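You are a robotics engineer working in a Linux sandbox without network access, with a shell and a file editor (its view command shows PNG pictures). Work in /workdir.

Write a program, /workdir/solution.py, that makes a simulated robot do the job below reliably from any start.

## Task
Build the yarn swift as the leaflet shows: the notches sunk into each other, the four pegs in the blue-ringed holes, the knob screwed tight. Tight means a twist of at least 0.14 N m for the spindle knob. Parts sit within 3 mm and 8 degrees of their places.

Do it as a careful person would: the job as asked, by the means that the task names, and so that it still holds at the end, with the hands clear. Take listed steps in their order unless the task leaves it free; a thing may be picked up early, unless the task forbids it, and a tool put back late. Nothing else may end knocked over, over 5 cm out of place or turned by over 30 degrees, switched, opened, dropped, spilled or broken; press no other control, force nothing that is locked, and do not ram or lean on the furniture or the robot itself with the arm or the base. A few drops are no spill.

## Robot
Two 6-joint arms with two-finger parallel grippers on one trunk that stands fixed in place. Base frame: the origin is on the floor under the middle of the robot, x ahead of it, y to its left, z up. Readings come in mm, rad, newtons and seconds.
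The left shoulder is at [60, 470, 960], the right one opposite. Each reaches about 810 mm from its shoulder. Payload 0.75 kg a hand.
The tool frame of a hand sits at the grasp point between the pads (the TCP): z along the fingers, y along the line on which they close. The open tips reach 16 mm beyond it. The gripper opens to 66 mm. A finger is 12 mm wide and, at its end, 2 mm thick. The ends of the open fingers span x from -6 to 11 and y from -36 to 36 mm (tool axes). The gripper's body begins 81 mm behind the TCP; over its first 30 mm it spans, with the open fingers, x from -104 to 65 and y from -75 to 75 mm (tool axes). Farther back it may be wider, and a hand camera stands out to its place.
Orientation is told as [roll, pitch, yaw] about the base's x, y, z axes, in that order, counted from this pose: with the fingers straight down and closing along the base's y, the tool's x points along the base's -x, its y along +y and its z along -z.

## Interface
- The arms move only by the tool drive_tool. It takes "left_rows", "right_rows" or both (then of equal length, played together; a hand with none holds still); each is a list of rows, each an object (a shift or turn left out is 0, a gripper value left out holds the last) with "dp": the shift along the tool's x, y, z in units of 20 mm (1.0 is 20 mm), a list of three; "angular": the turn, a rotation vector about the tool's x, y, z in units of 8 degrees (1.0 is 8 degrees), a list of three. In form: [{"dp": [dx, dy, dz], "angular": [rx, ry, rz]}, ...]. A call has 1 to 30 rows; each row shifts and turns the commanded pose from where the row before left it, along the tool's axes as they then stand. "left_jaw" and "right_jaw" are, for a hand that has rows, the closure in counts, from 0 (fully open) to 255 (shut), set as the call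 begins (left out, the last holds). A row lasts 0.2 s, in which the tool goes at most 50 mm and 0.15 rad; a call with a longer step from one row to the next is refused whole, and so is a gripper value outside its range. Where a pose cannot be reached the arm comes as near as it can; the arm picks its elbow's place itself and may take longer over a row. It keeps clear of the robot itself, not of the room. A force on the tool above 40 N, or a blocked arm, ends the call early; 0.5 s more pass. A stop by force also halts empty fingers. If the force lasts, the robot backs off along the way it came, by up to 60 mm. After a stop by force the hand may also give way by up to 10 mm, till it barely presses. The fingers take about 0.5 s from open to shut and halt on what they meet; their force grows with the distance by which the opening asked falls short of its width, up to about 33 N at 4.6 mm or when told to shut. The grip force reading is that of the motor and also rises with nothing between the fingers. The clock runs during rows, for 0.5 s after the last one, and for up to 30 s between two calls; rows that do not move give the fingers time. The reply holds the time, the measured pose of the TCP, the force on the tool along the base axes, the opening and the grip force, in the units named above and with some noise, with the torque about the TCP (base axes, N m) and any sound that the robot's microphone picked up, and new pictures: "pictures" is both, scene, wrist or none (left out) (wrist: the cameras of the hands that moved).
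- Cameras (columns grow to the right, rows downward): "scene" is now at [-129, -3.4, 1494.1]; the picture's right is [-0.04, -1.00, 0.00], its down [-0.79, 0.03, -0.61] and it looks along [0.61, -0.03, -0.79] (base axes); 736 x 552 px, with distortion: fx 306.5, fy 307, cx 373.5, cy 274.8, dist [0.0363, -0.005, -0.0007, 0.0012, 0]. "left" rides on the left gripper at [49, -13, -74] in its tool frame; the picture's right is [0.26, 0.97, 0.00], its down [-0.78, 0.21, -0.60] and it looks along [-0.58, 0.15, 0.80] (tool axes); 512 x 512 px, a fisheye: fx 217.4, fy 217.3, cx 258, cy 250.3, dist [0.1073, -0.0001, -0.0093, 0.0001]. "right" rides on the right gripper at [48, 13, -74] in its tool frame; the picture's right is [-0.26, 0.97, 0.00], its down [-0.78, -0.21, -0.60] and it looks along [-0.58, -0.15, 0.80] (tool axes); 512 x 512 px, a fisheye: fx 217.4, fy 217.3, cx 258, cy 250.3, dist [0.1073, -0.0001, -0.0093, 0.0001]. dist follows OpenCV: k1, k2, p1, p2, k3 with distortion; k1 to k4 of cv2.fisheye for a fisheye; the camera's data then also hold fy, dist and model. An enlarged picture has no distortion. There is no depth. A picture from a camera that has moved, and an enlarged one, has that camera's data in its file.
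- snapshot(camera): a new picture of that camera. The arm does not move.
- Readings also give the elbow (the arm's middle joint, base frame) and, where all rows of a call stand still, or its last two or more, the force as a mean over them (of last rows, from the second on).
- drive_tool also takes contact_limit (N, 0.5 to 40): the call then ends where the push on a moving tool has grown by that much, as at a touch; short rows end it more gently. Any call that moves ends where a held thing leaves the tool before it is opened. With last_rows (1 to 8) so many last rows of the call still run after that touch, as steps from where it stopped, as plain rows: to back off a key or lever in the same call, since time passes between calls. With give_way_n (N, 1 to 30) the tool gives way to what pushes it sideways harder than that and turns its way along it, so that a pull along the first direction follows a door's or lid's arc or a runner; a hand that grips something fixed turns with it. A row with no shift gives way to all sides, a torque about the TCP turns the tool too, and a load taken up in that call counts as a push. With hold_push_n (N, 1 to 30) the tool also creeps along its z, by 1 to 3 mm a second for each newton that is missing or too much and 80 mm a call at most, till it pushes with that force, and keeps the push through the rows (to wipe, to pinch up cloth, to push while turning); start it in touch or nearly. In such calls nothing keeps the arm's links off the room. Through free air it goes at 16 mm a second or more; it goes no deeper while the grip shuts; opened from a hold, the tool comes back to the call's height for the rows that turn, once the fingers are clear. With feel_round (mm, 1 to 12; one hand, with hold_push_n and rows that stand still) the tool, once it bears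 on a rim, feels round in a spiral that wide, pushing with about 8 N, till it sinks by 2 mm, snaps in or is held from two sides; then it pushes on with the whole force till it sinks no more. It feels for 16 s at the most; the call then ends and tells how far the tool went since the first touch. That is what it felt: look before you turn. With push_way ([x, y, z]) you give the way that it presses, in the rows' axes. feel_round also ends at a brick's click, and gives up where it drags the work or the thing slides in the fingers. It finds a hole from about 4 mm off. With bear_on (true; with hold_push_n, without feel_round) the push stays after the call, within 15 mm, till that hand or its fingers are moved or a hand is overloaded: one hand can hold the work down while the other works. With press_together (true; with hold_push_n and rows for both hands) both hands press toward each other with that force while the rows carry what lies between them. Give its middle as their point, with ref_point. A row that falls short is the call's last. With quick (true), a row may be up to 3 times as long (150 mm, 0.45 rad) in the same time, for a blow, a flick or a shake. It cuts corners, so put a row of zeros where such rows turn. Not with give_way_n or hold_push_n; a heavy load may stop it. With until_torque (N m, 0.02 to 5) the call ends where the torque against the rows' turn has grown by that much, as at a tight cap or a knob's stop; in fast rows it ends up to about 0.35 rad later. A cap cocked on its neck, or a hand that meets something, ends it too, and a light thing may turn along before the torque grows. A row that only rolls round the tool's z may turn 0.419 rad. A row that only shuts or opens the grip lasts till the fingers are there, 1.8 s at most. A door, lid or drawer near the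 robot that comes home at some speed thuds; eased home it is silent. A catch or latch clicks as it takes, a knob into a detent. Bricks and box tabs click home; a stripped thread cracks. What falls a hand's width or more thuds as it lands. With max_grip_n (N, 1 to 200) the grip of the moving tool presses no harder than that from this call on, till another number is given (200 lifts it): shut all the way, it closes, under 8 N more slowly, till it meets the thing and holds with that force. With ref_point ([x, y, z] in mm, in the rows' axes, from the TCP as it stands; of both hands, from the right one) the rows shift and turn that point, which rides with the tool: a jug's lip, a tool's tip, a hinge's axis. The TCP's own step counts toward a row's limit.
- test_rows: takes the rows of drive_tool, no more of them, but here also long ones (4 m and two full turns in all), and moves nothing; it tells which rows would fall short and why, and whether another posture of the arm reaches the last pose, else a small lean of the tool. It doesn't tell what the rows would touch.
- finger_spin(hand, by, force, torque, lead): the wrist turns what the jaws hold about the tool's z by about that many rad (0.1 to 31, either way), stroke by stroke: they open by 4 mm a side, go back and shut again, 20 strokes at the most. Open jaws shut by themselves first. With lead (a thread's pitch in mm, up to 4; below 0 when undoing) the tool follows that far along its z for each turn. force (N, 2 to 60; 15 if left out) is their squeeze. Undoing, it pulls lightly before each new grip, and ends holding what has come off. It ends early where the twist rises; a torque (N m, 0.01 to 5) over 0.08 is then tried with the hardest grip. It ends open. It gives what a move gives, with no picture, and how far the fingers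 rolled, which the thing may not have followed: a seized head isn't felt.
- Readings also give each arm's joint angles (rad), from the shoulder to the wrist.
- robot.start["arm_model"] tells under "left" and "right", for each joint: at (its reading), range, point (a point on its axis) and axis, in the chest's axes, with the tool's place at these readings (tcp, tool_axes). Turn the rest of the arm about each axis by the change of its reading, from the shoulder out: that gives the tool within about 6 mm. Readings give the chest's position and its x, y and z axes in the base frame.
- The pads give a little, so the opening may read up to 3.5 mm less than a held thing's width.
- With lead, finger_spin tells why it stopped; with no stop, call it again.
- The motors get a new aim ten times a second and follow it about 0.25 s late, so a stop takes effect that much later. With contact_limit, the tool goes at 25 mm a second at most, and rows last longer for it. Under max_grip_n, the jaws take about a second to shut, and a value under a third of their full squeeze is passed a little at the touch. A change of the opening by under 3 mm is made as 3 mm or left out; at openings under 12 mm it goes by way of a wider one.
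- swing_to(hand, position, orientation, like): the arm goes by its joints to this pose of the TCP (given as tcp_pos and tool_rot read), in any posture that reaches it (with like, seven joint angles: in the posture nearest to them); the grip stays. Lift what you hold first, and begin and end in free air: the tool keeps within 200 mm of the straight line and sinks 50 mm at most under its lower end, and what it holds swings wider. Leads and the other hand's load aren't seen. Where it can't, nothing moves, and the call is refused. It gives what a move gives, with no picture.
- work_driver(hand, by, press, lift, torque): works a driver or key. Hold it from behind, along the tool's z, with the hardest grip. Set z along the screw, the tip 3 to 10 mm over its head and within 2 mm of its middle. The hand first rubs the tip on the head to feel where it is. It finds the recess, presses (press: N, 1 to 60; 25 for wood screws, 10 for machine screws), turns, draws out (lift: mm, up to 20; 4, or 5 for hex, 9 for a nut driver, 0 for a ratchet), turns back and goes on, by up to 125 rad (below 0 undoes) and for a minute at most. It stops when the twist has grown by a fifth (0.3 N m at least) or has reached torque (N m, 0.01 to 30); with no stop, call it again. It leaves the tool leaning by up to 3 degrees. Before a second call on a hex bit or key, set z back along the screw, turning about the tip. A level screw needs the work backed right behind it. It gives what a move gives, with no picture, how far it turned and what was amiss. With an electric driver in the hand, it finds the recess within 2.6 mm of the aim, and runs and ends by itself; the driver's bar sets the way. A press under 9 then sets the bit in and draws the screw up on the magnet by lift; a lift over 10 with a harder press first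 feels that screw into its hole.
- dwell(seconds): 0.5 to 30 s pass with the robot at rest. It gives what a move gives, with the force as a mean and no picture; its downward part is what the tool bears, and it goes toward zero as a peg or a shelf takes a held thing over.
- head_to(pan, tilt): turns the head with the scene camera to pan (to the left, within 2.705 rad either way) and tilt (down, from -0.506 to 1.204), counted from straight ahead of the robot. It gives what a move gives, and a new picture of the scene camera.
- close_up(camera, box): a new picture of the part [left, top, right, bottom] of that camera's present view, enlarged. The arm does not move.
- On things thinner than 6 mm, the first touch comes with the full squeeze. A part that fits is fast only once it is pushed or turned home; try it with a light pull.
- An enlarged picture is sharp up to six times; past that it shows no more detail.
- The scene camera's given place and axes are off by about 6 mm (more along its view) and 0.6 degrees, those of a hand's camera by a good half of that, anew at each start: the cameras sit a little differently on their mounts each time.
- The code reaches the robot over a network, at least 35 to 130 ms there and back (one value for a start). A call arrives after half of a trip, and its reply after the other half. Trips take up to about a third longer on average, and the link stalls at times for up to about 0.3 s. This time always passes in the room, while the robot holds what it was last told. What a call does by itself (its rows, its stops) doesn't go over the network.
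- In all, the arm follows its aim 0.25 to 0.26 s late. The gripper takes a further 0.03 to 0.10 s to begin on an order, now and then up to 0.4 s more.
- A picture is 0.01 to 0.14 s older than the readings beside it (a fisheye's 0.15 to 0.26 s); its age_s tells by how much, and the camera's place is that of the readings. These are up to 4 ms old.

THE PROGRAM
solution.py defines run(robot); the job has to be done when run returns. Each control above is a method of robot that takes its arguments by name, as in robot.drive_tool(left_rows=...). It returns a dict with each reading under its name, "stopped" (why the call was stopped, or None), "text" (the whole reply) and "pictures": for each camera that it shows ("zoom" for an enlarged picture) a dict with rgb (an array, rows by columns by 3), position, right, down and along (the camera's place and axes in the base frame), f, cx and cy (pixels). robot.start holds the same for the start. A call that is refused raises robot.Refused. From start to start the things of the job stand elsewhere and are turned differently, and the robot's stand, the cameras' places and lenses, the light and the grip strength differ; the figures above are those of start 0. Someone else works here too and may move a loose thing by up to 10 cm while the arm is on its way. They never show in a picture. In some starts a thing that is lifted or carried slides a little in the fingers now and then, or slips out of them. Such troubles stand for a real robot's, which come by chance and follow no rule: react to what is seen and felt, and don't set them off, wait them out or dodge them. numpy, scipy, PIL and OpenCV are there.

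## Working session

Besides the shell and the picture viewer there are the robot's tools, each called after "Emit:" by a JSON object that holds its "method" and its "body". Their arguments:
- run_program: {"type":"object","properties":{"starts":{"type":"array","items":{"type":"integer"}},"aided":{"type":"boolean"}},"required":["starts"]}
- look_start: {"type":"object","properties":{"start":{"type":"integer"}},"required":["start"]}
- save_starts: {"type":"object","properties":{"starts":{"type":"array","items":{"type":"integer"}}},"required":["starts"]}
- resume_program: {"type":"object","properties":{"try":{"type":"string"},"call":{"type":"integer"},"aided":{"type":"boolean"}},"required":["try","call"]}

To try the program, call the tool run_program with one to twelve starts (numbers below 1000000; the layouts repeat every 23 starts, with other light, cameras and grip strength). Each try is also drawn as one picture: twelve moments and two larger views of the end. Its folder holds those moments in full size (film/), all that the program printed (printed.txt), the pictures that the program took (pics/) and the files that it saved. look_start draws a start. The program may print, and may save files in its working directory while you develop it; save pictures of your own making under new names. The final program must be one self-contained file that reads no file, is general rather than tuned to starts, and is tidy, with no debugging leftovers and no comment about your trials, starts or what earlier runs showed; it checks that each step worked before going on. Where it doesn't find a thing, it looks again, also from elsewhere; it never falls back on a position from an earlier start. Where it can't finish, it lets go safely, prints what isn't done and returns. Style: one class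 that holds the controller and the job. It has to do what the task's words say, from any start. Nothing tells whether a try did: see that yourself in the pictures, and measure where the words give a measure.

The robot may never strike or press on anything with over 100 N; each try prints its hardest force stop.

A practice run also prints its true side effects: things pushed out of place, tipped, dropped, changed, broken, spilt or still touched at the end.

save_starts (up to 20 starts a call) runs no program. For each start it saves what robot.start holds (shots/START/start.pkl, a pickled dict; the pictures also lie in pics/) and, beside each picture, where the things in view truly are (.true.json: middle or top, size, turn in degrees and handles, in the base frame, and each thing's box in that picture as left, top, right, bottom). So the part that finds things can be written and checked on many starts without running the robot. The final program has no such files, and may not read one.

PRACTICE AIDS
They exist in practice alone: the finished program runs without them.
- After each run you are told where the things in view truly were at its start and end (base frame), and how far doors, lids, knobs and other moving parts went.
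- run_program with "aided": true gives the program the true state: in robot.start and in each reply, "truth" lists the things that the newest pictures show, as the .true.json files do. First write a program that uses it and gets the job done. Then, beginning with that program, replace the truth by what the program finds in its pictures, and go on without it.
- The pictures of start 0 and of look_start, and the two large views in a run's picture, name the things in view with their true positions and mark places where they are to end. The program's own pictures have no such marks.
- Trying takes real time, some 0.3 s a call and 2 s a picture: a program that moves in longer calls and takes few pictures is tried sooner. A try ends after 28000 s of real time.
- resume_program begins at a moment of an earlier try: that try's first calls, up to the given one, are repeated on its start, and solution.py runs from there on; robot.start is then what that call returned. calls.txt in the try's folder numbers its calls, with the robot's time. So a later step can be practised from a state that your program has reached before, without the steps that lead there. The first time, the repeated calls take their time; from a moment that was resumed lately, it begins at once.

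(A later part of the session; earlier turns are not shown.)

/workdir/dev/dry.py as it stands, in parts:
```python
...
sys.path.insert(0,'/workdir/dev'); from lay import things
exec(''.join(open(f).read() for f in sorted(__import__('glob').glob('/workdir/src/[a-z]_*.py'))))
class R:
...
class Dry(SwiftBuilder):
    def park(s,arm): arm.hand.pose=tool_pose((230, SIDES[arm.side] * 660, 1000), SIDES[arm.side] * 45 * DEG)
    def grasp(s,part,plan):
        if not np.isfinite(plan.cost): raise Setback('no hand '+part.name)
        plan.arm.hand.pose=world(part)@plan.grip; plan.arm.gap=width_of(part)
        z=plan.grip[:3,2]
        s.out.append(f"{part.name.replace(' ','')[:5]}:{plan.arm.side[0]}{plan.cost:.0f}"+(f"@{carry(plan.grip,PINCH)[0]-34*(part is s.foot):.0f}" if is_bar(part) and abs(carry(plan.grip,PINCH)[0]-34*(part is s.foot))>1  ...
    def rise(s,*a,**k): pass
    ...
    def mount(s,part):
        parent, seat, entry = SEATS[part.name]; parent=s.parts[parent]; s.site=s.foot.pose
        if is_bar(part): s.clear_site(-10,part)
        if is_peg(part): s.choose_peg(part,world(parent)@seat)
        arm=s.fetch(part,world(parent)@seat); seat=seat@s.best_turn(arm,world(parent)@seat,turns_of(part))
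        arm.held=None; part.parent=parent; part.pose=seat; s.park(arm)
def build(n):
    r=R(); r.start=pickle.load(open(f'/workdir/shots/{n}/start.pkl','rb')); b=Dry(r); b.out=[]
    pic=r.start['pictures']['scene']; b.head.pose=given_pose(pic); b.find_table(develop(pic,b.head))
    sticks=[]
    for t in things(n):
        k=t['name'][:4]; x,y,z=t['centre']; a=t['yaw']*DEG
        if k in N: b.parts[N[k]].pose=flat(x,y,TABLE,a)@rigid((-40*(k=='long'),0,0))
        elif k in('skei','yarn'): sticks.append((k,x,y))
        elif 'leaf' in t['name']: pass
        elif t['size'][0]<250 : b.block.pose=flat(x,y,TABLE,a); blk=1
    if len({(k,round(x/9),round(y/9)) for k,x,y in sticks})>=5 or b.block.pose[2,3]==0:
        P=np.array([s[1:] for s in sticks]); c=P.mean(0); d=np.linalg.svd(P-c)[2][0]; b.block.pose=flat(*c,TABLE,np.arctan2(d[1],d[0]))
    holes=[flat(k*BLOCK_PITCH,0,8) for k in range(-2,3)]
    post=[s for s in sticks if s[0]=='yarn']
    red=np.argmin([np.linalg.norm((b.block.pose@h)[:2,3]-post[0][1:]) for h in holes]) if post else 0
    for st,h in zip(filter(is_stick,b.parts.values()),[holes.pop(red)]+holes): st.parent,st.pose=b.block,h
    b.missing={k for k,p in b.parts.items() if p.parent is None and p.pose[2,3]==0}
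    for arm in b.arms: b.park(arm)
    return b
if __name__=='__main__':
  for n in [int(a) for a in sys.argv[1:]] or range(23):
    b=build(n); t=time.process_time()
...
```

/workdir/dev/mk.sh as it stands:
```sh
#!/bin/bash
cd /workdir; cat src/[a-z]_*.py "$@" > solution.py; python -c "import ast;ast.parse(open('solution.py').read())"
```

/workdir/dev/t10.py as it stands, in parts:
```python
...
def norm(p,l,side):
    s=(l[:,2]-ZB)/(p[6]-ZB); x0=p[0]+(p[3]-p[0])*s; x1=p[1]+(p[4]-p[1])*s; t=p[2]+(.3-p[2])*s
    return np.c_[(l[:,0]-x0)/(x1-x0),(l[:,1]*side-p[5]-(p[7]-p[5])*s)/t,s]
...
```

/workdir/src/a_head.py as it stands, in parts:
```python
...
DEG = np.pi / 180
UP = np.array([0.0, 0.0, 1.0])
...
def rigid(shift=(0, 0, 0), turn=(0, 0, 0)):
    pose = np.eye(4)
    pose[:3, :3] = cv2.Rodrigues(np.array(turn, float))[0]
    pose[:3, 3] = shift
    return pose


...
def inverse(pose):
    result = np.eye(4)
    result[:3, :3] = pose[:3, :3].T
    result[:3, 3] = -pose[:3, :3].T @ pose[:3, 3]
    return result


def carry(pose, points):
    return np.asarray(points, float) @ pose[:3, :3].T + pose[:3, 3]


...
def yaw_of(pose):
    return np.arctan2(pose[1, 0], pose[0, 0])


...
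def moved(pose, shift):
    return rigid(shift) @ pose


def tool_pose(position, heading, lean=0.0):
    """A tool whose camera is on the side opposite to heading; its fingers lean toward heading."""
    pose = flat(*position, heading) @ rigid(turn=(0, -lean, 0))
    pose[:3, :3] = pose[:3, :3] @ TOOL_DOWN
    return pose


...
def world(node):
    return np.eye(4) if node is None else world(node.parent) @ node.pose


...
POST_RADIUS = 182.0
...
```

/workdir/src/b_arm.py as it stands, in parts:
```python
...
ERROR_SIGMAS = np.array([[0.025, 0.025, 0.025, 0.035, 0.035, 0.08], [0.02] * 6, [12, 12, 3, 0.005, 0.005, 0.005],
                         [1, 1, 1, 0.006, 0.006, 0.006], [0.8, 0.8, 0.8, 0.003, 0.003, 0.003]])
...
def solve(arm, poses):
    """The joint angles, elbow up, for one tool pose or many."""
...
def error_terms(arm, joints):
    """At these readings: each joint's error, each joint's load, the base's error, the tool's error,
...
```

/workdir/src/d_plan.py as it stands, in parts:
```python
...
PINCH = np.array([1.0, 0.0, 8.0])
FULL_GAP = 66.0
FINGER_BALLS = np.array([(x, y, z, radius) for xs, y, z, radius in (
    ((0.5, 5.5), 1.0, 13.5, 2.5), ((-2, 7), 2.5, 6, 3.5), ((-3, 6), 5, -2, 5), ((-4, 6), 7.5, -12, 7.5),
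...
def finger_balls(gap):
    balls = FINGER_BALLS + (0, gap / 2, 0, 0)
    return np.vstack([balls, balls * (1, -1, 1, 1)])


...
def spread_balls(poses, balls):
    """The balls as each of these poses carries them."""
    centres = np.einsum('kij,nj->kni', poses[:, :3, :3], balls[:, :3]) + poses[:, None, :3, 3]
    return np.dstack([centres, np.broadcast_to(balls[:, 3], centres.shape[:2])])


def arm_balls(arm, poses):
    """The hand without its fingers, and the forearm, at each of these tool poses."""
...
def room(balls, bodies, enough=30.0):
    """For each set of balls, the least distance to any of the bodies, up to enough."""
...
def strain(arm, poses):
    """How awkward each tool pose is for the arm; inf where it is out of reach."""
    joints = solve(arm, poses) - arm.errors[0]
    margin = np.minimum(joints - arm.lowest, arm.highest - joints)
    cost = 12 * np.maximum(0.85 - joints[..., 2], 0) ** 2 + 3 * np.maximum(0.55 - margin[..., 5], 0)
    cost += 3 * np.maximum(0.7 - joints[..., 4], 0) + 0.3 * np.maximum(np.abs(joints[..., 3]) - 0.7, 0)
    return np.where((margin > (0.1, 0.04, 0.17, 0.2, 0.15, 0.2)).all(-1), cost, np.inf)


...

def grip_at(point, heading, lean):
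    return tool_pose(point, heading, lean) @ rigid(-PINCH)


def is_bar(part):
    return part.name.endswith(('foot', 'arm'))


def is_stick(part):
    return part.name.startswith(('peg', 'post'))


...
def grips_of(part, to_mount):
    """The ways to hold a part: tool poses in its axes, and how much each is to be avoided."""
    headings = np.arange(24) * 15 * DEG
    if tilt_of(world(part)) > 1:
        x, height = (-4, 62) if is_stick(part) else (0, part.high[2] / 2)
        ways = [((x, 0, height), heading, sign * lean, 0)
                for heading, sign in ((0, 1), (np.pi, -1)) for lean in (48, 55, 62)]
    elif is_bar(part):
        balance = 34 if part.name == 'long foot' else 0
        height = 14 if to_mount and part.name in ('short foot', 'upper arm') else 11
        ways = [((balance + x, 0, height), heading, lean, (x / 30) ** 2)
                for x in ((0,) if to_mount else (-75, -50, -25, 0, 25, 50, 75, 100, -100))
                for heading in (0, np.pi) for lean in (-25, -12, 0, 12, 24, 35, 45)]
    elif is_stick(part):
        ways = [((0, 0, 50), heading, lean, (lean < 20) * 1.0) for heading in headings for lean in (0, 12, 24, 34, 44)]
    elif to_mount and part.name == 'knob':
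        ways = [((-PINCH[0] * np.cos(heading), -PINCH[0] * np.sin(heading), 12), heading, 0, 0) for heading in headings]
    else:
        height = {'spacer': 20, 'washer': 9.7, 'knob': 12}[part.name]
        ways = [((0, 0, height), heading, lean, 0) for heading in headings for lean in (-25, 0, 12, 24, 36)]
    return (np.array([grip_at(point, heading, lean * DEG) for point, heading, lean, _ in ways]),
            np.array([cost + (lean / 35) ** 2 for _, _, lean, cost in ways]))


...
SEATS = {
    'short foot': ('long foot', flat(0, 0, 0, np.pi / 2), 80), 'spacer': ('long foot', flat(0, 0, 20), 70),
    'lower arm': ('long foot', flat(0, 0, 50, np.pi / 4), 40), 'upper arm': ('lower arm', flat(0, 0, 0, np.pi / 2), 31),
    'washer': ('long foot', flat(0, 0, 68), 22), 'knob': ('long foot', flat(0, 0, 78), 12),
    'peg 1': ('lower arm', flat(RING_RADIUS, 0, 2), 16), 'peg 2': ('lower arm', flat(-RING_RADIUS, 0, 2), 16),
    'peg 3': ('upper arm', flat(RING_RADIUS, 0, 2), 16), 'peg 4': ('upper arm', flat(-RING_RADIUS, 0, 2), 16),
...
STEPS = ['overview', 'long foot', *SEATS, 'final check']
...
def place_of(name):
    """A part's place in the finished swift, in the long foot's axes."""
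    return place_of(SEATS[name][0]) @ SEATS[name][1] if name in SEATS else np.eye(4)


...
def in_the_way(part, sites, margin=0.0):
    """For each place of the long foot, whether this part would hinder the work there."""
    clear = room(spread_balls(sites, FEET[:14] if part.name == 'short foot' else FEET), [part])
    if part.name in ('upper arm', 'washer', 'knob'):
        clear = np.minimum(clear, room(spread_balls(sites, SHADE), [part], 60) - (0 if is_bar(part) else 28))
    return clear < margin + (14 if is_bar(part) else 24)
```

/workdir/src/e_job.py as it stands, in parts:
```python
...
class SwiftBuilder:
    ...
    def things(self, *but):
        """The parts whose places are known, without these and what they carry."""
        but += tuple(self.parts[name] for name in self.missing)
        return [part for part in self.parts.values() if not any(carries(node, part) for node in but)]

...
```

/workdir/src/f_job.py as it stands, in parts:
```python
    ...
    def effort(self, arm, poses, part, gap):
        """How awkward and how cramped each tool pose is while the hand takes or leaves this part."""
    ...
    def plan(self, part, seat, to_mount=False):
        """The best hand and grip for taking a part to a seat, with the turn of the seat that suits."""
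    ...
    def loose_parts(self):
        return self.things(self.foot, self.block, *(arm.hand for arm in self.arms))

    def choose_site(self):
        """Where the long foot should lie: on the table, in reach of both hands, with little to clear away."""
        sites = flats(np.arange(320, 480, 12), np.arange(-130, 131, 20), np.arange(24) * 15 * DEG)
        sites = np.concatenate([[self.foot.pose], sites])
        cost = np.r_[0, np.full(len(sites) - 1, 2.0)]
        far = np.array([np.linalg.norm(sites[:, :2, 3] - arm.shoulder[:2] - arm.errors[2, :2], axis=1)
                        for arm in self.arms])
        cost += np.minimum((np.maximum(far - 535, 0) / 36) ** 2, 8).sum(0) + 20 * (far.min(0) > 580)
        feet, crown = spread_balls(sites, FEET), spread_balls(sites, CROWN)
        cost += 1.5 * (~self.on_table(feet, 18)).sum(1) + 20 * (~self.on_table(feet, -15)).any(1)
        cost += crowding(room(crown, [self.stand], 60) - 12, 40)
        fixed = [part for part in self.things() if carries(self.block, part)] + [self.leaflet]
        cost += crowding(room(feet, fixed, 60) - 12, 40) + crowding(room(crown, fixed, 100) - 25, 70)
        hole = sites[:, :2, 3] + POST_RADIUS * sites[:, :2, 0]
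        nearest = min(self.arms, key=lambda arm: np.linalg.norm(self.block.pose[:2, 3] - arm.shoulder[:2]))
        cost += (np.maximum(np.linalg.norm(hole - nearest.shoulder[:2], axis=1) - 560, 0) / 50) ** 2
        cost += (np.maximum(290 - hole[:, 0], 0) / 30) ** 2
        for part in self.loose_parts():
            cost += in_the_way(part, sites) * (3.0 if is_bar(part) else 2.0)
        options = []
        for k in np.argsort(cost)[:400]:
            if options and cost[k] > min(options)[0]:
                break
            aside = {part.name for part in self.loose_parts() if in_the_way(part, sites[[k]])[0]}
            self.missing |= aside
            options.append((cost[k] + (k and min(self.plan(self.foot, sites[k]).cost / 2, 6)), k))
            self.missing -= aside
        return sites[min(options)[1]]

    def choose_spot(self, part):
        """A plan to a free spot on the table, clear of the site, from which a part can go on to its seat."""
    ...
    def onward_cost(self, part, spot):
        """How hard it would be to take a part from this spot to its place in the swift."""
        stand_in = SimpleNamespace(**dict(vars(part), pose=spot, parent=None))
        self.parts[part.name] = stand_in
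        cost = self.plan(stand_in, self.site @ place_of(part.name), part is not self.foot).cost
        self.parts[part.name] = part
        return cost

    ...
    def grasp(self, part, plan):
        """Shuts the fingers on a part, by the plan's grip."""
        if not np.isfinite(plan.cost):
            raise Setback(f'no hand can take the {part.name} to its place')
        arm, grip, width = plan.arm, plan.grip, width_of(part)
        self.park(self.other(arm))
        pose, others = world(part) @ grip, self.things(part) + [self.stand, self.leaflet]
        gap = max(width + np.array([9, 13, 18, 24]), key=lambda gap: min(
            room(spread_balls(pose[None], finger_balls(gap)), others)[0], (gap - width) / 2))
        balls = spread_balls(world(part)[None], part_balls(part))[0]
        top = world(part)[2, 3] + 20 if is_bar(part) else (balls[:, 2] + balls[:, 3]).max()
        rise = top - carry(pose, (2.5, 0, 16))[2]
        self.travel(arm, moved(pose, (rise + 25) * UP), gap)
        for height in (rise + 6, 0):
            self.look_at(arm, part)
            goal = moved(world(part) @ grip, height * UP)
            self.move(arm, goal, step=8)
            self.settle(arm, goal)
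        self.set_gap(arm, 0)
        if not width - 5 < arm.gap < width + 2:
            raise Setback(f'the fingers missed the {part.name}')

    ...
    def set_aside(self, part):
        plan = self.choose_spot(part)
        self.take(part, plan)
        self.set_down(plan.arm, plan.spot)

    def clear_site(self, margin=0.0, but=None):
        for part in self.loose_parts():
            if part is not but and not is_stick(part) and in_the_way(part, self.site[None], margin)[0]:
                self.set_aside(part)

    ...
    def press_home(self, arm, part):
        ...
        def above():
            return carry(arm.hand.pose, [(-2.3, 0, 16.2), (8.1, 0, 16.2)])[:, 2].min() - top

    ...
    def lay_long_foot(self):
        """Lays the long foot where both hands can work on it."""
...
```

```bash
cd /workdir && cat > dev/sub.py <<'E'
import glob
def sub(old,new):
    hits=[f for f in sorted(glob.glob('/workdir/src/[a-z]_*.py')) for _ in range(open(f).read().count(old))]
    assert len(hits)==1,(old,hits)
    s=open(hits[0]).read(); open(hits[0],'w').write(s.replace(old,new))
E
python - <<'E'
import sys; sys.path.insert(0,'dev'); from sub import sub
sub('''    return (np.array([grip_at(point, heading, lean * DEG) for point, heading, lean, _ in ways]),
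            np.array([cost + (lean / 35) ** 2 for _, _, lean, cost in ways]))
''','''    up = world(part)[2, :3]
    return (np.array([grip_at(point, heading, lean * DEG, up) for point, heading, lean, _ in ways]),
            np.array([cost + (lean / 35) ** 2 for _, _, lean, cost in ways]))
''')
sub('''def grip_at(point, heading, lean):
    return tool_pose(point, heading, lean) @ rigid(-PINCH)
''','''def grip_at(point, heading, lean, up):
    """A tool that pinches this point; if it leans, it is raised till its tips reach no deeper for that."""
    pose = tool_pose(point, heading, lean) @ rigid(-PINCH)
    dip = ((point - carry(pose, TIPS)) @ up).max()
    return moved(pose, max(dip - (TIPS[0, 2] - PINCH[2]), 0) * up)
''')
sub('''FULL_GAP = 66.0
''','''TIPS = np.array([[-2.3, 0.0, 16.2], [8.1, 0.0, 16.2]])
FULL_GAP = 66.0
''')
sub('''carry(arm.hand.pose, [(-2.3, 0, 16.2), (8.1, 0, 16.2)])[:, 2].min() - top''','''carry(arm.hand.pose, TIPS)[:, 2].min() - top''')
sub('''rise = top - carry(pose, (2.5, 0, 16))[2]''','''rise = top - carry(pose, TIPS)[:, 2].min()''')
sub('''x, height = (-4, 62) if is_stick(part)''','''x, height = (-2, 62) if is_stick(part)''')
sub('''        far = np.array([np.linalg.norm(sites[:, :2, 3] - arm.shoulder[:2] - arm.errors[2, :2], axis=1)
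                        for arm in self.arms])
        cost += np.minimum((np.maximum(far - 535, 0) / 36) ** 2, 8).sum(0) + 20 * (far.min(0) > 580)
''','')
sub('''        hole = sites[:, :2, 3] + POST_RADIUS * sites[:, :2, 0]
        nearest = min(self.arms, key=lambda arm: np.linalg.norm(self.block.pose[:2, 3] - arm.shoulder[:2]))
        cost += (np.maximum(np.linalg.norm(hole - nearest.shoulder[:2], axis=1) - 560, 0) / 50) ** 2
        cost += (np.maximum(290 - hole[:, 0], 0) / 30) ** 2
        for part in self.loose_parts():
            cost += in_the_way(part, sites) * (3.0 if is_bar(part) else 2.0)
''','''        cost += (np.maximum(290 - sites[:, 0, 3] - POST_RADIUS * sites[:, 0, 0], 0) / 30) ** 2
        sites, cost = sites[cost < cost.min() + 15], cost[cost < cost.min() + 15]
        for name in SEATS:
            cost += self.reach_cost(self.parts[name], sites @ place_of(name))
        for part in self.loose_parts():
            cost += in_the_way(part, sites) * (3.0 if is_bar(part) else 2.0)
''')
sub('''            options.append((cost[k] + (k and min(self.plan(self.foot, sites[k]).cost / 2, 6)), k))
''','''            stays = np.array_equal(sites[k], self.foot.pose)
            options.append((cost[k] + (0 if stays else min(self.plan(self.foot, sites[k]).cost / 2, 6)), k))
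''')
sub('''    def choose_site(self):''','''    def reach_cost(self, part, seats):
        """Roughly how hard each of these seats is to reach; a change of hands on the way counts against it."""
        grips, cost = (values[::1 if is_bar(part) else 7] for values in grips_of(part, True))
        near, far = sorted(self.arms, key=lambda arm: np.linalg.norm(world(part)[:3, 3] - arm.shoulder))
        poses = (seats[:, None] @ grips).reshape(-1, 4, 4)
        near, far = ((strain(arm, poses).reshape(len(seats), -1) + cost).min(1) for arm in (near, far))
        return np.minimum(np.minimum(near, far + 8), 25)

    def choose_site(self):''')
sub('''    joints = solve(arm, poses) - arm.errors[0]
    margin''','''    joints = solve(arm, inverse(error_terms(arm, arm.joints)[2]) @ poses) - arm.errors[0]
    margin''')
E
sed -i "s/arm.held=None; part.parent=parent; part.pose=seat; s.park(arm)/arm.held=None; part.parent=parent; part.pose=seat; s.park(arm); s.done.add(part.name)/" dev/dry.py
(python dev/dry.py 0 1 2 3 4 5 6 7 8 9 10 11 > /tmp/a.txt 2>&1 & python dev/dry.py 12 13 14 15 16 17 18 19 20 21 22 > /tmp/b.txt 2>&1; wait); cat /tmp/a.txt /tmp/b.txt
```

```text
0  (380,-30,60) washe:l1> longf:l3@25> short:l2 space:r0 lower:l1 upper:l4 washe:l1 knob:r0 peg1:r1 peg2:r1 peg3:r0 peg4:r0 FAIL no hand post 3s
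1  (368,-10,-105) longf:r0> short:l2 space:r0 lower:l1 upper:l3 washe:r1 knob:r0 peg1:r0 peg2:r0 peg3:r0 peg4:r1 post:r0 2s
2  (368,-10,-30) washe:r1> longf:r1@-25> short:l2 space:r0 lower:l1 upper:l3 washe:r1 knob:r0 peg1:r0 peg2:r1 peg3:r0 peg4:r0 post:r0 2s
3  (368,10,120) longf:l0> short:l2 space:r0 lower:l1 upper:l2 FAIL no hand washer 1s
4  (392,-30,-45) knob:r0> longf:l1@-25> short:r7@25> short:r2 space:r0 lower:l1 upper:l2 washe:r1 knob:r0 peg1:r0 peg2:r0 peg3:r1 peg4:r0 post:r0 4s
5  (356,-10,-105) longf:l2> short:l2 space:r0 lower:l1 upper:l3 washe:l2 knob:r2> knob:r0 peg1:r1 peg2:r0 peg3:r0 peg4:r1 post:r0 2s
6  (368,-10,-30) longf:r0> short:l3 space:r0 lower:l1 upper:l2 washe:r2 knob:r0 peg1:r0 peg2:r1 peg3:r0 peg4:r0 post:r0 2s
7  (368,10,120) short:l1> longf:l1> short:l2 space:r0 lower:l1 upper:l2 washe:r1 knob:r1> knob:r1 peg1:r0 peg2:r0 peg3:r1 peg4:r0 post:r2 5s
8  (356,10,-90) washe:r1> longf:l1@-25> short:l2 space:r0 lower:l1 upper:l2 washe:r1 knob:r2> knob:r0 peg1:r0 peg2:r0 peg3:r0 peg4:r1 post:r0 2s
9  (344,-10,0) longf:r1> short:l2 space:r0 lower:l1 upper:l3 FAIL no hand washer 1s
10  (356,-30,-90) short:r1> longf:r0> short:r2 space:r0 lower:l1 upper:l3 washe:r2 knob:r0 peg1:r0 peg2:r0 peg3:r1 peg4:r0 post:r0 4s
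11  (356,-30,0) washe:l1> longf:r0> short:l2 space:r0 lower:l1 upper:l3 washe:l1 knob:r1 peg1:r2 peg2:r1 peg3:r0 peg4:r0 post:r1 2s
12  (368,-10,-30) space:r1> longf:r2> short:l2 space:r0 lower:l1 upper:l3 washe:r1 knob:r1 peg1:r2 peg2:r1 peg3:r0 peg4:r0 post:r0 2s
13  (368,-10,-30) longf:r1@-25> short:l2 space:r0 lower:l1 upper:l2 washe:r1 knob:r1 peg1:r0 peg2:r1 peg3:r0 peg4:r0 post:r0 2s
14  (368,-10,-105) knob:r0> longf:r1> short:l2 space:r0 lower:l2 upper:l3 washe:r2 knob:r0 peg1:r0 peg2:r0 peg3:r0 peg4:r1 post:r1 2s
15  (368,-10,-30) longf:r1> short:l2 space:r0 lower:l1 upper:l3 washe:r2 knob:r0 peg1:r1 peg2:r0 peg3:r0 peg4:r0 post:r0 2s
16  (368,-10,-30) longf:r0> short:l2 space:r0 lower:l1 upper:l2 washe:r1 knob:r0 peg1:r1 peg2:r0 peg3:r0 peg4:r0 post:r0 2s
17  (392,-30,-120) short:l1> longf:r0> short:l2 space:r0 lower:l1 upper:l4 washe:r2 knob:r0 peg1:r0 peg2:r0 peg3:r0 peg4:r1 post:r1 3s
18  (392,-30,-45) washe:r0> longf:r3@-25> short:r16@100> short:r2 space:r2 lower:l2 upper:l2 washe:r1 knob:r0 peg1:r0 peg2:r0 peg3:r0 peg4:r1 post:r0 5s
19  (332,-10,0) longf:r0> short:l2 space:r0 lower:l1 upper:l2 washe:r1 knob:r1 peg1:r2 peg2:r1 peg3:r0 FAIL no hand peg 4 2s
20  (380,-10,-45) washe:r1> longf:l1@-25> short:l3 space:r0 lower:l1 upper:l2 washe:r1 knob:r0 peg1:r2 peg2:r1 peg3:r1 peg4:r1 post:r0 2s
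21  (368,-30,30) washe:r1> longf:l2> short:l2 space:r0 lower:l1 upper:l2 washe:r1 knob:r0 peg1:r0 peg2:r1 peg3:r0 peg4:r0 post:r4 2s
22  (368,-10,-105) longf:l1@-25> short:l2 space:r0 lower:l1 upper:l3 washe:l3 knob:r2> knob:r0 peg1:r0 peg2:r0 peg3:r0 peg4:r1 post:r0 2s
```

```bash
cd /workdir && cat > dev/t16.py <<'E'
import sys; sys.argv=sys.argv[:1]; __name__='x'
exec(open('/workdir/dev/dry.py').read())
np.set_printoptions(precision=2,suppress=True,linewidth=200)
def why(b,arm,pose,part):
    q=solve(arm,pose); hand=arm_balls(arm,pose[None])
    return q, strain(arm,pose[None])[0], [round(room(hand,[x])[0]) for x in (b.stand,b.leaflet)], round(room(hand,b.things(part))[0]), round((hand[...,2]-hand[...,3]).min()-740)
b=build(3); w=b.parts['washer']; print(w.pose[:3,3], b.leaflet.pose[:3,3], b.arms[0].lowest, b.arms[0].highest,b.arms[0].lengths)
for lean in (24,36,45,52):
  for h in (-20,-35,-50): print(lean,h,*why(b,b.arms[0],w.pose@grip_at((0,0,9.7),h*DEG-yaw_of(w.pose),lean*DEG,UP),w))
b=build(9); w=b.parts['washer']; print(w.pose[:3,3])
for lean in (-36,-25,-12,12,24,36):
  for h in (-30,0,-90,-150,180): print(lean,h,*why(b,b.arms[0],w.pose@grip_at((0,0,9.7),h*DEG-yaw_of(w.pose),lean*DEG,UP),w))
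E
python dev/t16.py
```

```text
[618.  38. 740.] [692.54  19.   740.  ] [-3.05 -3.19  0.2  -3.05  0.2  -3.06] [ 3.05 -0.15  2.91  3.05  2.2   3.05] (0, np.float64(305.8467753630892), np.float64(299.99163321666157), 0, 0, np.float64(199.7221319733995))
24 -20 [-0.7   0.03  0.    0.15  1.15 -0.39] inf [30, 30] 30 62
24 -35 [-0.67  0.03  0.    0.02  1.12 -0.06] inf [30, 30] 30 62
24 -50 [-0.63  0.03  0.   -0.11  1.14  0.27] inf [30, 30] 30 62
36 -20 [-0.72 -0.14  0.42  0.33  0.73 -0.55] inf [30, 30] 30 44
36 -35 [-0.67 -0.19  0.51  0.06  0.62 -0.09] inf [30, 30] 30 44
36 -50 [-0.61 -0.17  0.47 -0.24  0.67  0.4 ] inf [30, 30] 30 44
45 -20 [-0.74 -0.23  0.68  0.65  0.46 -0.88] 1.0782798404644272 [30, 30] 30 28
45 -35 [-0.67 -0.27  0.76  0.14  0.3  -0.18] inf [30, 30] 30 28
45 -50 [-0.6  -0.25  0.72 -0.53  0.38  0.69] 1.1563226066605565 [30, 30] 30 28
52 -20 [-0.75 -0.25  0.8   1.12  0.35 -1.35] inf [30, 30] 30 15
52 -35 [-0.67 -0.29  0.88  0.57  0.09 -0.6 ] inf [30, 30] 30 15
52 -50 [-0.6  -0.27  0.84 -1.09  0.25  1.26] inf [30, 30] 30 15
[189.  25. 740.]
-36 -30 [-1.14 -0.31  0.78 -0.35  1.63 -0.54] 0.05462381532524031 [5, 30] 30 29
-36 0 [-1.06 -0.47  1.12 -0.56  1.31 -0.8 ] 0.0 [13, 30] 25 29
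-36 -90 [-1.35 -0.19  0.54  0.14  1.84  0.22] 1.1542723579227658 [-32, 30] 30 29
-36 -150 [-1.53 -0.48  1.15  0.58  1.28  0.82] 0.0 [-44, 30] 30 29
-36 180 [-1.56 -0.64  1.48  0.84  0.91  0.99] 0.040694688142350874 [-44, 30] 30 29
-25 -30 [-1.17 -0.46  1.   -0.26  1.39 -0.55] 0.0 [-2, 30] 30 53
-25 0 [-1.12 -0.56  1.22 -0.43  1.15 -0.89] 0.0 [2, 30] 30 53
-25 -90 [-1.33 -0.39  0.87  0.1   1.52  0.21] 0.0 [-32, 30] 30 53
-25 -150 [-1.46 -0.57  1.24  0.44  1.13  0.91] 0.0 [-44, 30] 30 53
-25 180 [-1.48 -0.68  1.48  0.61  0.83  1.23] 0.0 [-44, 30] 30 53
-12 -30 [-1.23 -0.59  1.22 -0.15  1.1  -0.62] 0.0 [-2, 30] 30 78
-12 0 [-1.2  -0.64  1.33 -0.24  0.98 -1.06] 0.0 [-2, 30] 30 78
-12 -90 [-1.31 -0.56  1.17  0.06  1.17  0.23] 0.0 [-19, 30] 30 78
-12 -150 [-1.38 -0.65  1.33  0.24  0.96  1.09] 0.0 [-19, 30] 30 78
-12 180 [-1.38 -0.7   1.45  0.29  0.8   1.56] 0.0 [-19, 30] 30 78
12 -30 [-1.36 -0.75  1.55  0.26  0.65 -1.03] 0.14956488149114688 [-21, 30] 30 76
12 0 [-1.38 -0.7   1.45  0.29  0.81 -1.58] 0.0 [-21, 30] 30 76
12 -90 [-1.26 -0.78  1.6  -0.12  0.55  0.41] 0.4400422260965442 [-21, 30] 30 76
12 -150 [-1.2  -0.7   1.44 -0.29  0.82  1.61] 0.0 [-1, 30] 30 76
12 180 [-1.2  -0.65  1.33 -0.24  0.98  2.08] 0.0 [7, 30] 30 76
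24 -30 [-1.43 -0.78  1.67  0.7   0.52 -1.49] 0.5313208027282278 [-35, 30] 30 62
24 0 [-1.47 -0.69  1.48  0.58  0.83 -1.88] 0.0 [-35, 30] 30 62
24 -90 [-1.23 -0.83  1.77 -0.54  0.27  0.84] inf [-24, 30] 30 62
24 -150 [-1.11 -0.68  1.46 -0.57  0.85  1.9 ] 0.0 [0, 30] 30 62
24 180 [-1.13 -0.58  1.24 -0.42  1.13  2.24] 0.0 [22, 30] 30 62
36 -30 [-1.51 -0.77  1.76  1.23  0.55 -2.06] 0.621576588130823 [-46, 30] 30 44
36 0 [-1.55 -0.65  1.48  0.83  0.92 -2.14] 0.039957107495531184 [-46, 30] 30 44
36 -90 [-1.19 -0.83  1.91 -2.    0.24  2.32] inf [-25, 30] 30 44
36 -150 [-1.02 -0.63  1.46 -0.81  0.95  2.15] 0.033081734218582126 [5, 30] 30 44
36 180 [-1.06 -0.48  1.13 -0.56  1.31  2.34] 0.0 [28, 30] 30 44
```

View /workdir/shots/9/pics/000_scene.png

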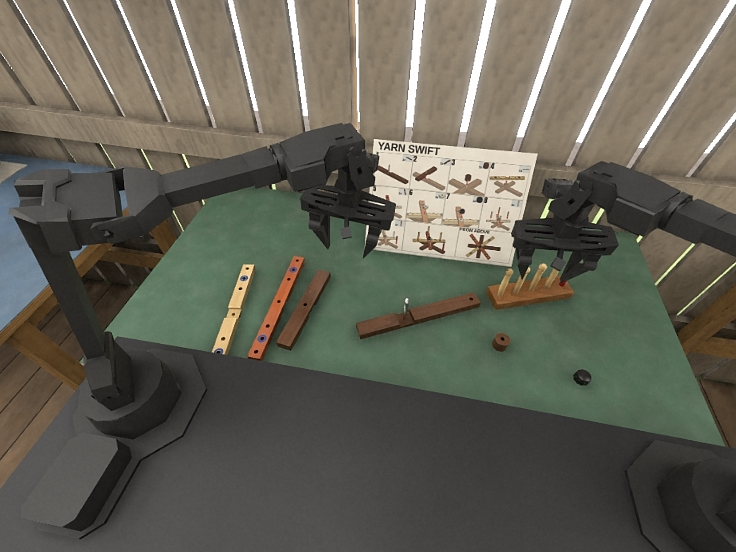

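```bash
cd /workdir && python - <<'E'
import sys; sys.path.insert(0,'dev'); from sub import sub
sub('''for lean in (-25, 0, 12, 24, 36)]''','''for lean in (-25, 0, 12, 24, 36, 45)]''')
sub('''        """How hard it would be to take a part from this spot to its place in the swift."""
        stand_in = SimpleNamespace(**dict(vars(part), pose=spot, parent=None))
        self.parts[part.name] = stand_in
        cost = self.plan(stand_in, self.site @ place_of(part.name), part is not self.foot).cost
        self.parts[part.name] = part
        return cost
''','''        """How hard it will be, when its turn has come, to take a part from this spot to its place in the swift."""
        poses = {name: self.site @ place_of(name) for name in STEPS[1:STEPS.index(part.name)]} | {part.name: spot}
        present = self.parts
        self.parts = present | {name: SimpleNamespace(**dict(vars(present[name]), pose=pose, parent=None))
                                for name, pose in poses.items()}
        cost = self.plan(self.parts[part.name], self.site @ place_of(part.name), part is not self.foot).cost
        self.parts = present
        return cost
''')
sub('''        cost += (np.maximum(290 - sites[:, 0, 3] - POST_RADIUS * sites[:, 0, 0], 0) / 30) ** 2
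''','''        for name in ('peg 1', 'peg 2', 'peg 3', 'peg 4', 'post'):
            cost += (np.maximum(290 - (sites @ place_of(name))[:, 0, 3], 0) / 20) ** 2
''')
sub('''        return np.minimum(np.minimum(near, far + 8), 25)''','''        return np.minimum(np.minimum(near, far + (25 if is_stick(part) else 8)), 25)''')
sub('''            self.site = self.choose_site()
            self.clear_site()
''','''            self.site = self.choose_site()
            self.clear_site()
            for part in self.loose_parts():
                if not is_bar(part) and not is_stick(part) and self.onward_cost(part, part.pose) > 7:
                    self.set_aside(part)
''')
E
sed -i "s/plan.arm.gap=width_of(part)/plan.arm.gap=width_of(part)/; s/{plan.cost:.0f}\"+/{plan.cost:.0f}\"+(f'\/{np.degrees(np.arccos(-z[2])):.0f}' if z[2]>-0.85 else '')+/" dev/dry.py
python - <<'E'
s=open('/workdir/dev/dry.py').read()
s=s.replace("""        z=plan.grip[:3,2]
""","""        z=plan.grip[:3,2]
""")
open('/workdir/dev/dry.py','w').write(s)
E
(python dev/dry.py 0 1 2 3 4 5 6 7 8 9 10 11 > /tmp/a.txt 2>&1 & python dev/dry.py 12 13 14 15 16 17 18 19 20 21 22 > /tmp/b.txt 2>&1; wait); cat /tmp/a.txt /tmp/b.txt
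```

```text
0  (380,-30,60) washe:l2> longf:l3/45@25> short:l2 space:r0 lower:l1 upper:l4 washe:l1 knob:r0 peg1:r1/34 peg2:r1 peg3:r0 peg4:r0 FAIL no hand post 3s
1  (368,-30,-90) longf:r0> short:l2 space:r0 lower:l1 upper:l3 washe:r1 knob:r0 peg1:r0 peg2:r0 peg3:r1 peg4:r0 post:r0 2s
2  (380,-10,-75) washe:r2> longf:r1@-25> short:l2 space:r0 lower:l1 upper:l2 washe:r1 knob:r0 peg1:r0 peg2:r0 peg3:r1/34 peg4:r0 post:r0 3s
3  (368,10,-90) longf:r1> short:l2 space:r0 lower:l1 upper:l2 washe:l4/45 knob:r1 peg1:r0 peg2:r0 peg3:r0 peg4:r1/34 post:r0 2s
4  (392,-30,-45) knob:r0> longf:l1@-25> short:r7/45@25> short:r2 space:r0 lower:l1 upper:l2 washe:r1 knob:r0 peg1:r0 peg2:r0 peg3:r1 peg4:r0 post:r0 5s
5  (368,30,-105) knob:r4/36> longf:l1> short:l3 space:r0 lower:l1 upper:l2 washe:l2 knob:r2 peg1:r1 peg2:r0 peg3:r0 peg4:r1/34 post:r0 3s
6  (392,-30,-30) longf:r0> short:l3 space:r0 lower:l2 upper:l3 washe:r2 knob:r0 peg1:r0 peg2:r1 peg3:r0 peg4:r0 post:r0 2s
7  (380,-70,15) washe:r2> knob:r1> longf:r3/45> short:r3 space:r0 lower:l3 upper:l3 washe:r1 knob:r0 peg1:r0 peg2:r0 peg3:r0 peg4:r0 post:r2 4s
8  (356,10,-90) washe:r2> knob:r2> longf:l1@-25> short:l2 space:r0 lower:l1 upper:l2 washe:r1 knob:r0 peg1:r0 peg2:r0 peg3:r0 peg4:r1/34 post:r0 3s
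9  (368,10,-105) longf:r0> short:l2 space:r0 lower:l2 upper:l2 washe:l4 knob:r1 peg1:r0 peg2:r0 peg3:r0 peg4:r1/34 post:r1 2s
10  (392,-50,-60) short:r3> longf:r0> short:r2 space:r0 lower:l1 upper:l3 washe:r2 knob:r0 peg1:r0 peg2:r0 peg3:r1 peg4:r0 post:r0 4s
11  (356,-30,0) washe:l2> longf:r0> short:l2 space:r0 lower:l1 upper:l3 washe:l1 knob:r1 peg1:r2/34 peg2:r1 peg3:r0 peg4:r0 post:r1 3s
12  (380,-30,-30) space:r1> longf:r2> short:l3 space:r0 lower:l2 upper:l3 washe:r1 knob:r1 peg1:r2/34 peg2:r1 peg3:r0 peg4:r0 post:r0 3s
13  (368,-30,0) longf:r1@-25> short:l2 space:r0 lower:l2 upper:l2 washe:r1 knob:r1 peg1:r1 peg2:r0 peg3:r0 peg4:r0 post:r1 2s
14  (368,-30,-90) knob:r1> longf:r1> short:l2 space:r0 lower:l2 upper:l3 washe:r2 knob:r0 peg1:r0 peg2:r0 peg3:r1 peg4:r0 post:r0 2s
15  (380,-10,-75) longf:r1> short:l2 space:r0 lower:l1 upper:l2 washe:r2 knob:r0 peg1:r0 peg2:r0 peg3:r1/34 peg4:r0 post:r0 2s
16  (380,-10,-75) longf:r0> short:l2 space:r0 lower:l1 upper:l2 washe:r1 knob:r0 peg1:r1 peg2:r0 peg3:r0 peg4:r1/34 post:r0 2s
17  (392,-30,-120) short:l3> longf:r0> short:l2 space:r0 lower:l1 upper:l4 washe:r2 knob:r0 peg1:r0 peg2:r0 peg3:r0 peg4:r1 post:r1 4s
18  (392,-30,-45) washe:r2> longf:r3/35@-25> short:r16/35@100> short:r2 space:r2/36 lower:l2 upper:l2 washe:r1 knob:r0 peg1:r0 peg2:r0 peg3:r0 peg4:r1 post:r0 5s
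19  (380,-10,-30) longf:r0> short:l2 space:r0 lower:l1 upper:l3 washe:r1 knob:r1 peg1:r1 peg2:r1 peg3:r0 FAIL no hand peg 4 2s
20  (380,-10,-45) washe:r2> longf:l1@-25> short:l3 space:r0 lower:l1 upper:l2 washe:r1 knob:r0 peg1:r2/44 peg2:r1/34 peg3:r1 peg4:r1/34 post:r0 2s
21  (380,10,15) washe:r2> longf:l1> short:l2 space:r0 lower:l1 upper:l2 washe:r1 knob:r1 peg1:r0 peg2:r2/34 peg3:r0 peg4:r0 FAIL no hand post 3s
22  (368,-10,-105) knob:r2> longf:l1@-25> short:l2 space:r0 lower:l1 upper:l3 washe:l3/36 knob:r0 peg1:r0 peg2:r0 peg3:r0 peg4:r1/34 post:r0 2s
```

```bash
cd /workdir && cat > dev/t16.py <<'E'
import sys; sys.argv=sys.argv[:1]; __name__='x'
exec(open('/workdir/dev/dry.py').read())
np.set_printoptions(precision=1,suppress=True,linewidth=200)
b=build(19); b.lay_long_foot()
for name in list(SEATS)[:-2]: b.mount(b.parts[name])
p=b.parts['peg 4']; print(world(p)[:3,3], world(b.parts['post'])[:3,3], (b.site@place_of('peg 4'))[:3,3], yaw_of(b.block.pose)/DEG)
arm=b.arms[1]; grips,c=grips_of(p,True); poses=world(p)@grips
print(strain(arm,poses).reshape(24,5).T); print(b.effort(arm,poses,p,23).reshape(24,5).T)
E
python dev/t16.py
```

```text
[ 615.2 -328.   748. ] [ 510. -464.  748.] [ 408.5 -116.3  792. ] -127.72345602976047
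[[0.5 0.5 0.5 0.5 0.5 0.5 0.6 0.6 0.6 0.6 0.6 0.6 0.6 0.6 0.5 0.5 0.5 0.5 0.5 0.5 1.2 inf inf 1.2]
 [inf inf 2.1 0.9 0.3 0.  0.  0.  0.  0.  0.  0.  0.  0.  0.1 0.3 1.  2.2 inf inf inf inf inf inf]
 [inf inf inf 1.9 0.3 0.  0.  0.  0.1 0.3 0.3 0.1 0.  0.  0.  0.3 2.  inf inf inf inf inf inf inf]
 [inf inf inf inf 0.3 0.  0.  0.2 0.8 inf inf 0.7 0.1 0.  0.  0.3 inf inf inf inf inf inf inf inf]
 [inf inf inf inf 0.4 0.1 0.1 0.4 1.2 inf inf 1.2 0.4 0.1 0.1 0.5 inf inf inf inf inf inf inf inf]]
[[inf inf inf inf inf inf inf inf inf inf inf inf inf inf inf inf inf inf inf inf inf inf inf inf]
 [inf inf inf inf inf inf inf inf inf inf inf inf inf inf inf inf inf inf inf inf inf inf inf inf]
 [inf inf inf inf inf inf inf inf inf inf inf inf inf inf inf inf inf inf inf inf inf inf inf inf]
 [inf inf inf inf inf inf inf inf inf inf inf inf inf inf inf inf inf inf inf inf inf inf inf inf]
 [inf inf inf inf inf inf inf inf inf inf inf inf inf inf inf inf inf inf inf inf inf inf inf inf]]
```

```bash
cd /workdir && cat >> dev/t16.py <<'E'
print(b.leaflet.pose[:3,3],yaw_of(b.leaflet.pose)/DEG)
for x in b.things(p)+[b.leaflet,b.stand]:
    r1=room(arm_balls(arm,poses),[x]); r2=room(spread_balls(poses,finger_balls(23)),[x])
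    if r1.min()<5 or r2.min()<3: print(x.name,r1.reshape(24,5).T[[0,2]],r2.reshape(24,5).T[[0,2]])
E
python dev/t16.py | tail -12
```

```text
 [inf inf inf 1.9 0.3 0.  0.  0.  0.1 0.3 0.3 0.1 0.  0.  0.  0.3 2.  inf inf inf inf inf inf inf]
 [inf inf inf inf 0.3 0.  0.  0.2 0.8 inf inf 0.7 0.1 0.  0.  0.3 inf inf inf inf inf inf inf inf]
 [inf inf inf inf 0.4 0.1 0.1 0.4 1.2 inf inf 1.2 0.4 0.1 0.1 0.5 inf inf inf inf inf inf inf inf]]
[[inf inf inf inf inf inf inf inf inf inf inf inf inf inf inf inf inf inf inf inf inf inf inf inf]
 [inf inf inf inf inf inf inf inf inf inf inf inf inf inf inf inf inf inf inf inf inf inf inf inf]
 [inf inf inf inf inf inf inf inf inf inf inf inf inf inf inf inf inf inf inf inf inf inf inf inf]
 [inf inf inf inf inf inf inf inf inf inf inf inf inf inf inf inf inf inf inf inf inf inf inf inf]
 [inf inf inf inf inf inf inf inf inf inf inf inf inf inf inf inf inf inf inf inf inf inf inf inf]]
[ 622.2 -152.   740. ] -2.29061004263857
leaflet [[-25.7 -38.3 -38.2 -39.  -38.5 -34.  -31.3 -39.9 -59.  -59.  -59.  -55.6 -42.7 -39.  -38.4 -38.6 -37.7 -32.7 -24.4 -27.7 -27.8 -28.1 -27.1 -22.9]
 [-53.6 -43.4 -39.6 -31.5 -19.8 -12.8 -15.1 -15.5 -13.9 -14.5 -15.6 -14.6 -11.8  -7.4 -13.6 -29.  -43.4 -42.2 -39.5 -53.2 -64.4 -64.4 -64.4 -64.4]] [[-31.4 -33.4 -33.2 -33.8 -33.9 -31.8 -27.5 -24.  -19.2 -16.  -21.8 -27.  -32.6 -34.1 -33.4 -33.5 -33.1 -30.5 -25.9 -21.4 -13.2 -14.2 -19.6 -25.7]
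 [-43.7 -40.8 -35.2 -30.  -24.4 -17.2  -8.9  -7.1  -6.5  -7.1  -7.1 -10.1 -16.2 -21.9 -29.1 -34.3 -35.1 -42.4 -43.2 -39.5 -33.2 -31.2 -31.2 -39.3]]
```

View /workdir/shots/19/pics/000_scene.png

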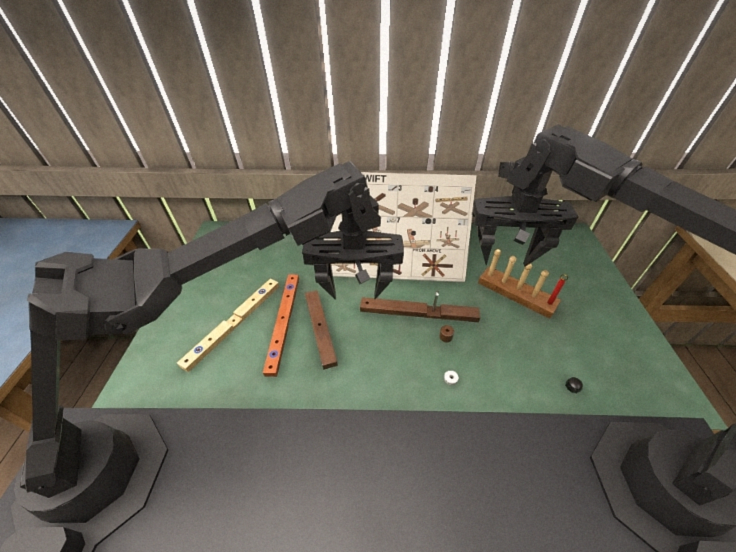

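```bash
cd /workdir && python - <<'E'
import sys; sys.path.insert(0,'dev'); from sub import sub
sub('''        options = []
        for k in np.argsort(cost)[:400]:
            if options and cost[k] > min(options)[0]:
                break
            aside = {part.name for part in self.loose_parts() if in_the_way(part, sites[[k]])[0]}
            self.missing |= aside
            stays = np.array_equal(sites[k], self.foot.pose)
            options.append((cost[k] + (0 if stays else min(self.plan(self.foot, sites[k]).cost / 2, 6)), k))
            self.missing -= aside
        return sites[min(options)[1]]
''','''        options, post = [], self.parts['post']
        for k in np.argsort(cost)[:150]:
            if options and cost[k] > min(options)[0]:
                break
            self.site = sites[k]
            aside = {part.name for part in self.loose_parts() if in_the_way(part, sites[[k]])[0]}
            self.missing |= aside
            moving = 0 if np.array_equal(sites[k], self.foot.pose) else min(self.plan(self.foot, sites[k]).cost / 2, 6)
            options.append((cost[k] + moving + min(self.onward_cost(post, world(post)), 25), k))
            self.missing -= aside
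        return sites[min(options)[1]]
''')
s=open('dev/dry.py').read()
s=s.replace("    sticks=[]\n","    b.leaflet.pose[1,3]=np.clip(b.leaflet.pose[1,3],-40,40)\n    sticks=[]\n")
s=s.replace("def build(n):\n","def build(n):\n    rng=np.random.default_rng(n); seed=n//23; n%=23\n")
s=s.replace("    for arm in b.arms: b.park(arm)\n","    for arm in b.arms:\n        b.park(arm)\n        if seed: arm.errors[2,:2]=rng.normal(0,10,2); arm.errors[0]=rng.normal(0,1,6)*ERROR_SIGMAS[0]\n")
open('dev/dry.py','w').write(s)
E
(python dev/dry.py $(seq 0 45) > /tmp/a.txt 2>&1 & python dev/dry.py $(seq 46 91) > /tmp/b.txt 2>&1; wait); cat /tmp/a.txt /tmp/b.txt | grep -E "FAIL|Error|:[lr]([5-9]|[1-9][0-9])|@(-?[5-9][0-9]|-?100)" | sed -E 's/ [a-z0-9]+:[lr][0-3](\/[0-9]+)? / /g; s/ [a-z0-9]+:[lr][0-3](\/[0-9]+)? / /g; s/ [a-z0-9]+:[lr][0-3](\/[0-9]+)? / /g'
```

```text
0  (380,-10,-30) washe:l2> longf:l10/45@75> longf:r0> peg2:r1 9s
4  (392,-30,-45) knob:r0> longf:l1@-25> short:r7/45@25> peg2:r0 5s
18  (392,-30,-45) washe:r2> longf:r3/35@-25> short:r16/35@100> peg2:r0 5s
23  (404,-10,-30) washe:l2> longf:l14/35@100> longf:r0> peg2:r0 11s
27  (392,-50,-45) knob:r0> longf:l1@-25> short:r9/45@50> peg2:r0 5s
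28  (368,30,-105) knob:r13> longf:l2> knob:r12> knob:r12> knob:r12> FAIL no hand has got a good grip on the knob 7s
32  (368,-10,-90) space:r0> longf:l1@-25> washe:l5 2s
41  (380,-30,-30) washe:r2> longf:r6/35@-50> short:r18/45@100> peg2:r0 6s
46  (380,-10,-30) washe:l2> longf:l14/35@100> longf:r0> peg2:r1 9s
50  (392,-30,-45) knob:r0> longf:l1@-25> short:r7/45@25> peg2:r0 5s
64  (392,-30,-45) washe:r2> longf:r5@-50> short:r17/45@100> peg2:r0 6s
69  (380,-30,-30) washe:l2> longf:l10/45@75> longf:r0> peg2:r1 10s
72  FAIL no hand washer 2s
73  (392,-30,-45) knob:r0> longf:l1> short:r9/45@50> peg2:r0 5s
87  (392,-30,-45) washe:r2> longf:r3/35@-25> short:r12/45@75> peg2:r0 5s
```

```bash
cd /workdir && python - <<'E'
import sys; sys.path.insert(0,'dev'); from sub import sub
sub('''for lean in (-25, 0, 12, 24, 36, 45)]''','''for lean in (-25, 0, 12, 24, 36, 44, 51)]''')
sub('''(values[::1 if is_bar(part) else 7] for values''','''(values[::1 if is_bar(part) else 8] for values''')
sub('''far + (25 if is_stick(part) else 8)), 25)''','''far + 18), 25)''')
E
python dev/dry.py 28 72 0 4 18 | cut -c1-150; dev/mk.sh dev/exp.py
```

```text
28  (368,30,-105) knob:r13> longf:l2> short:l3 space:r0 lower:l1 upper:l2 washe:l3/36 knob:r12> knob:r12> knob:r12> FAIL no hand has got a good grip o
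72  FAIL no hand washer 1s
0  (404,-10,-30) washe:l2> longf:l11/45@75> longf:r1> short:l3 space:r0 lower:l1 upper:l2 washe:l1 knob:r1 peg1:r1/34 peg2:r1 peg3:r0 peg4:r1/34 post:
4  (392,-30,-45) knob:r0> longf:l1@-25> short:r7/45@25> short:r2 space:r0 lower:l1 upper:l2 washe:r1 knob:r0 peg1:r0 peg2:r0 peg3:r1 peg4:r0 post:r0 5
18  (392,-30,-45) washe:r2> longf:r3/35@-25> short:r16/35@100> short:r2 space:r2/36 lower:l2 upper:l2 washe:r1 knob:r0 peg1:r0 peg2:r0 peg3:r0 peg4:r1
```

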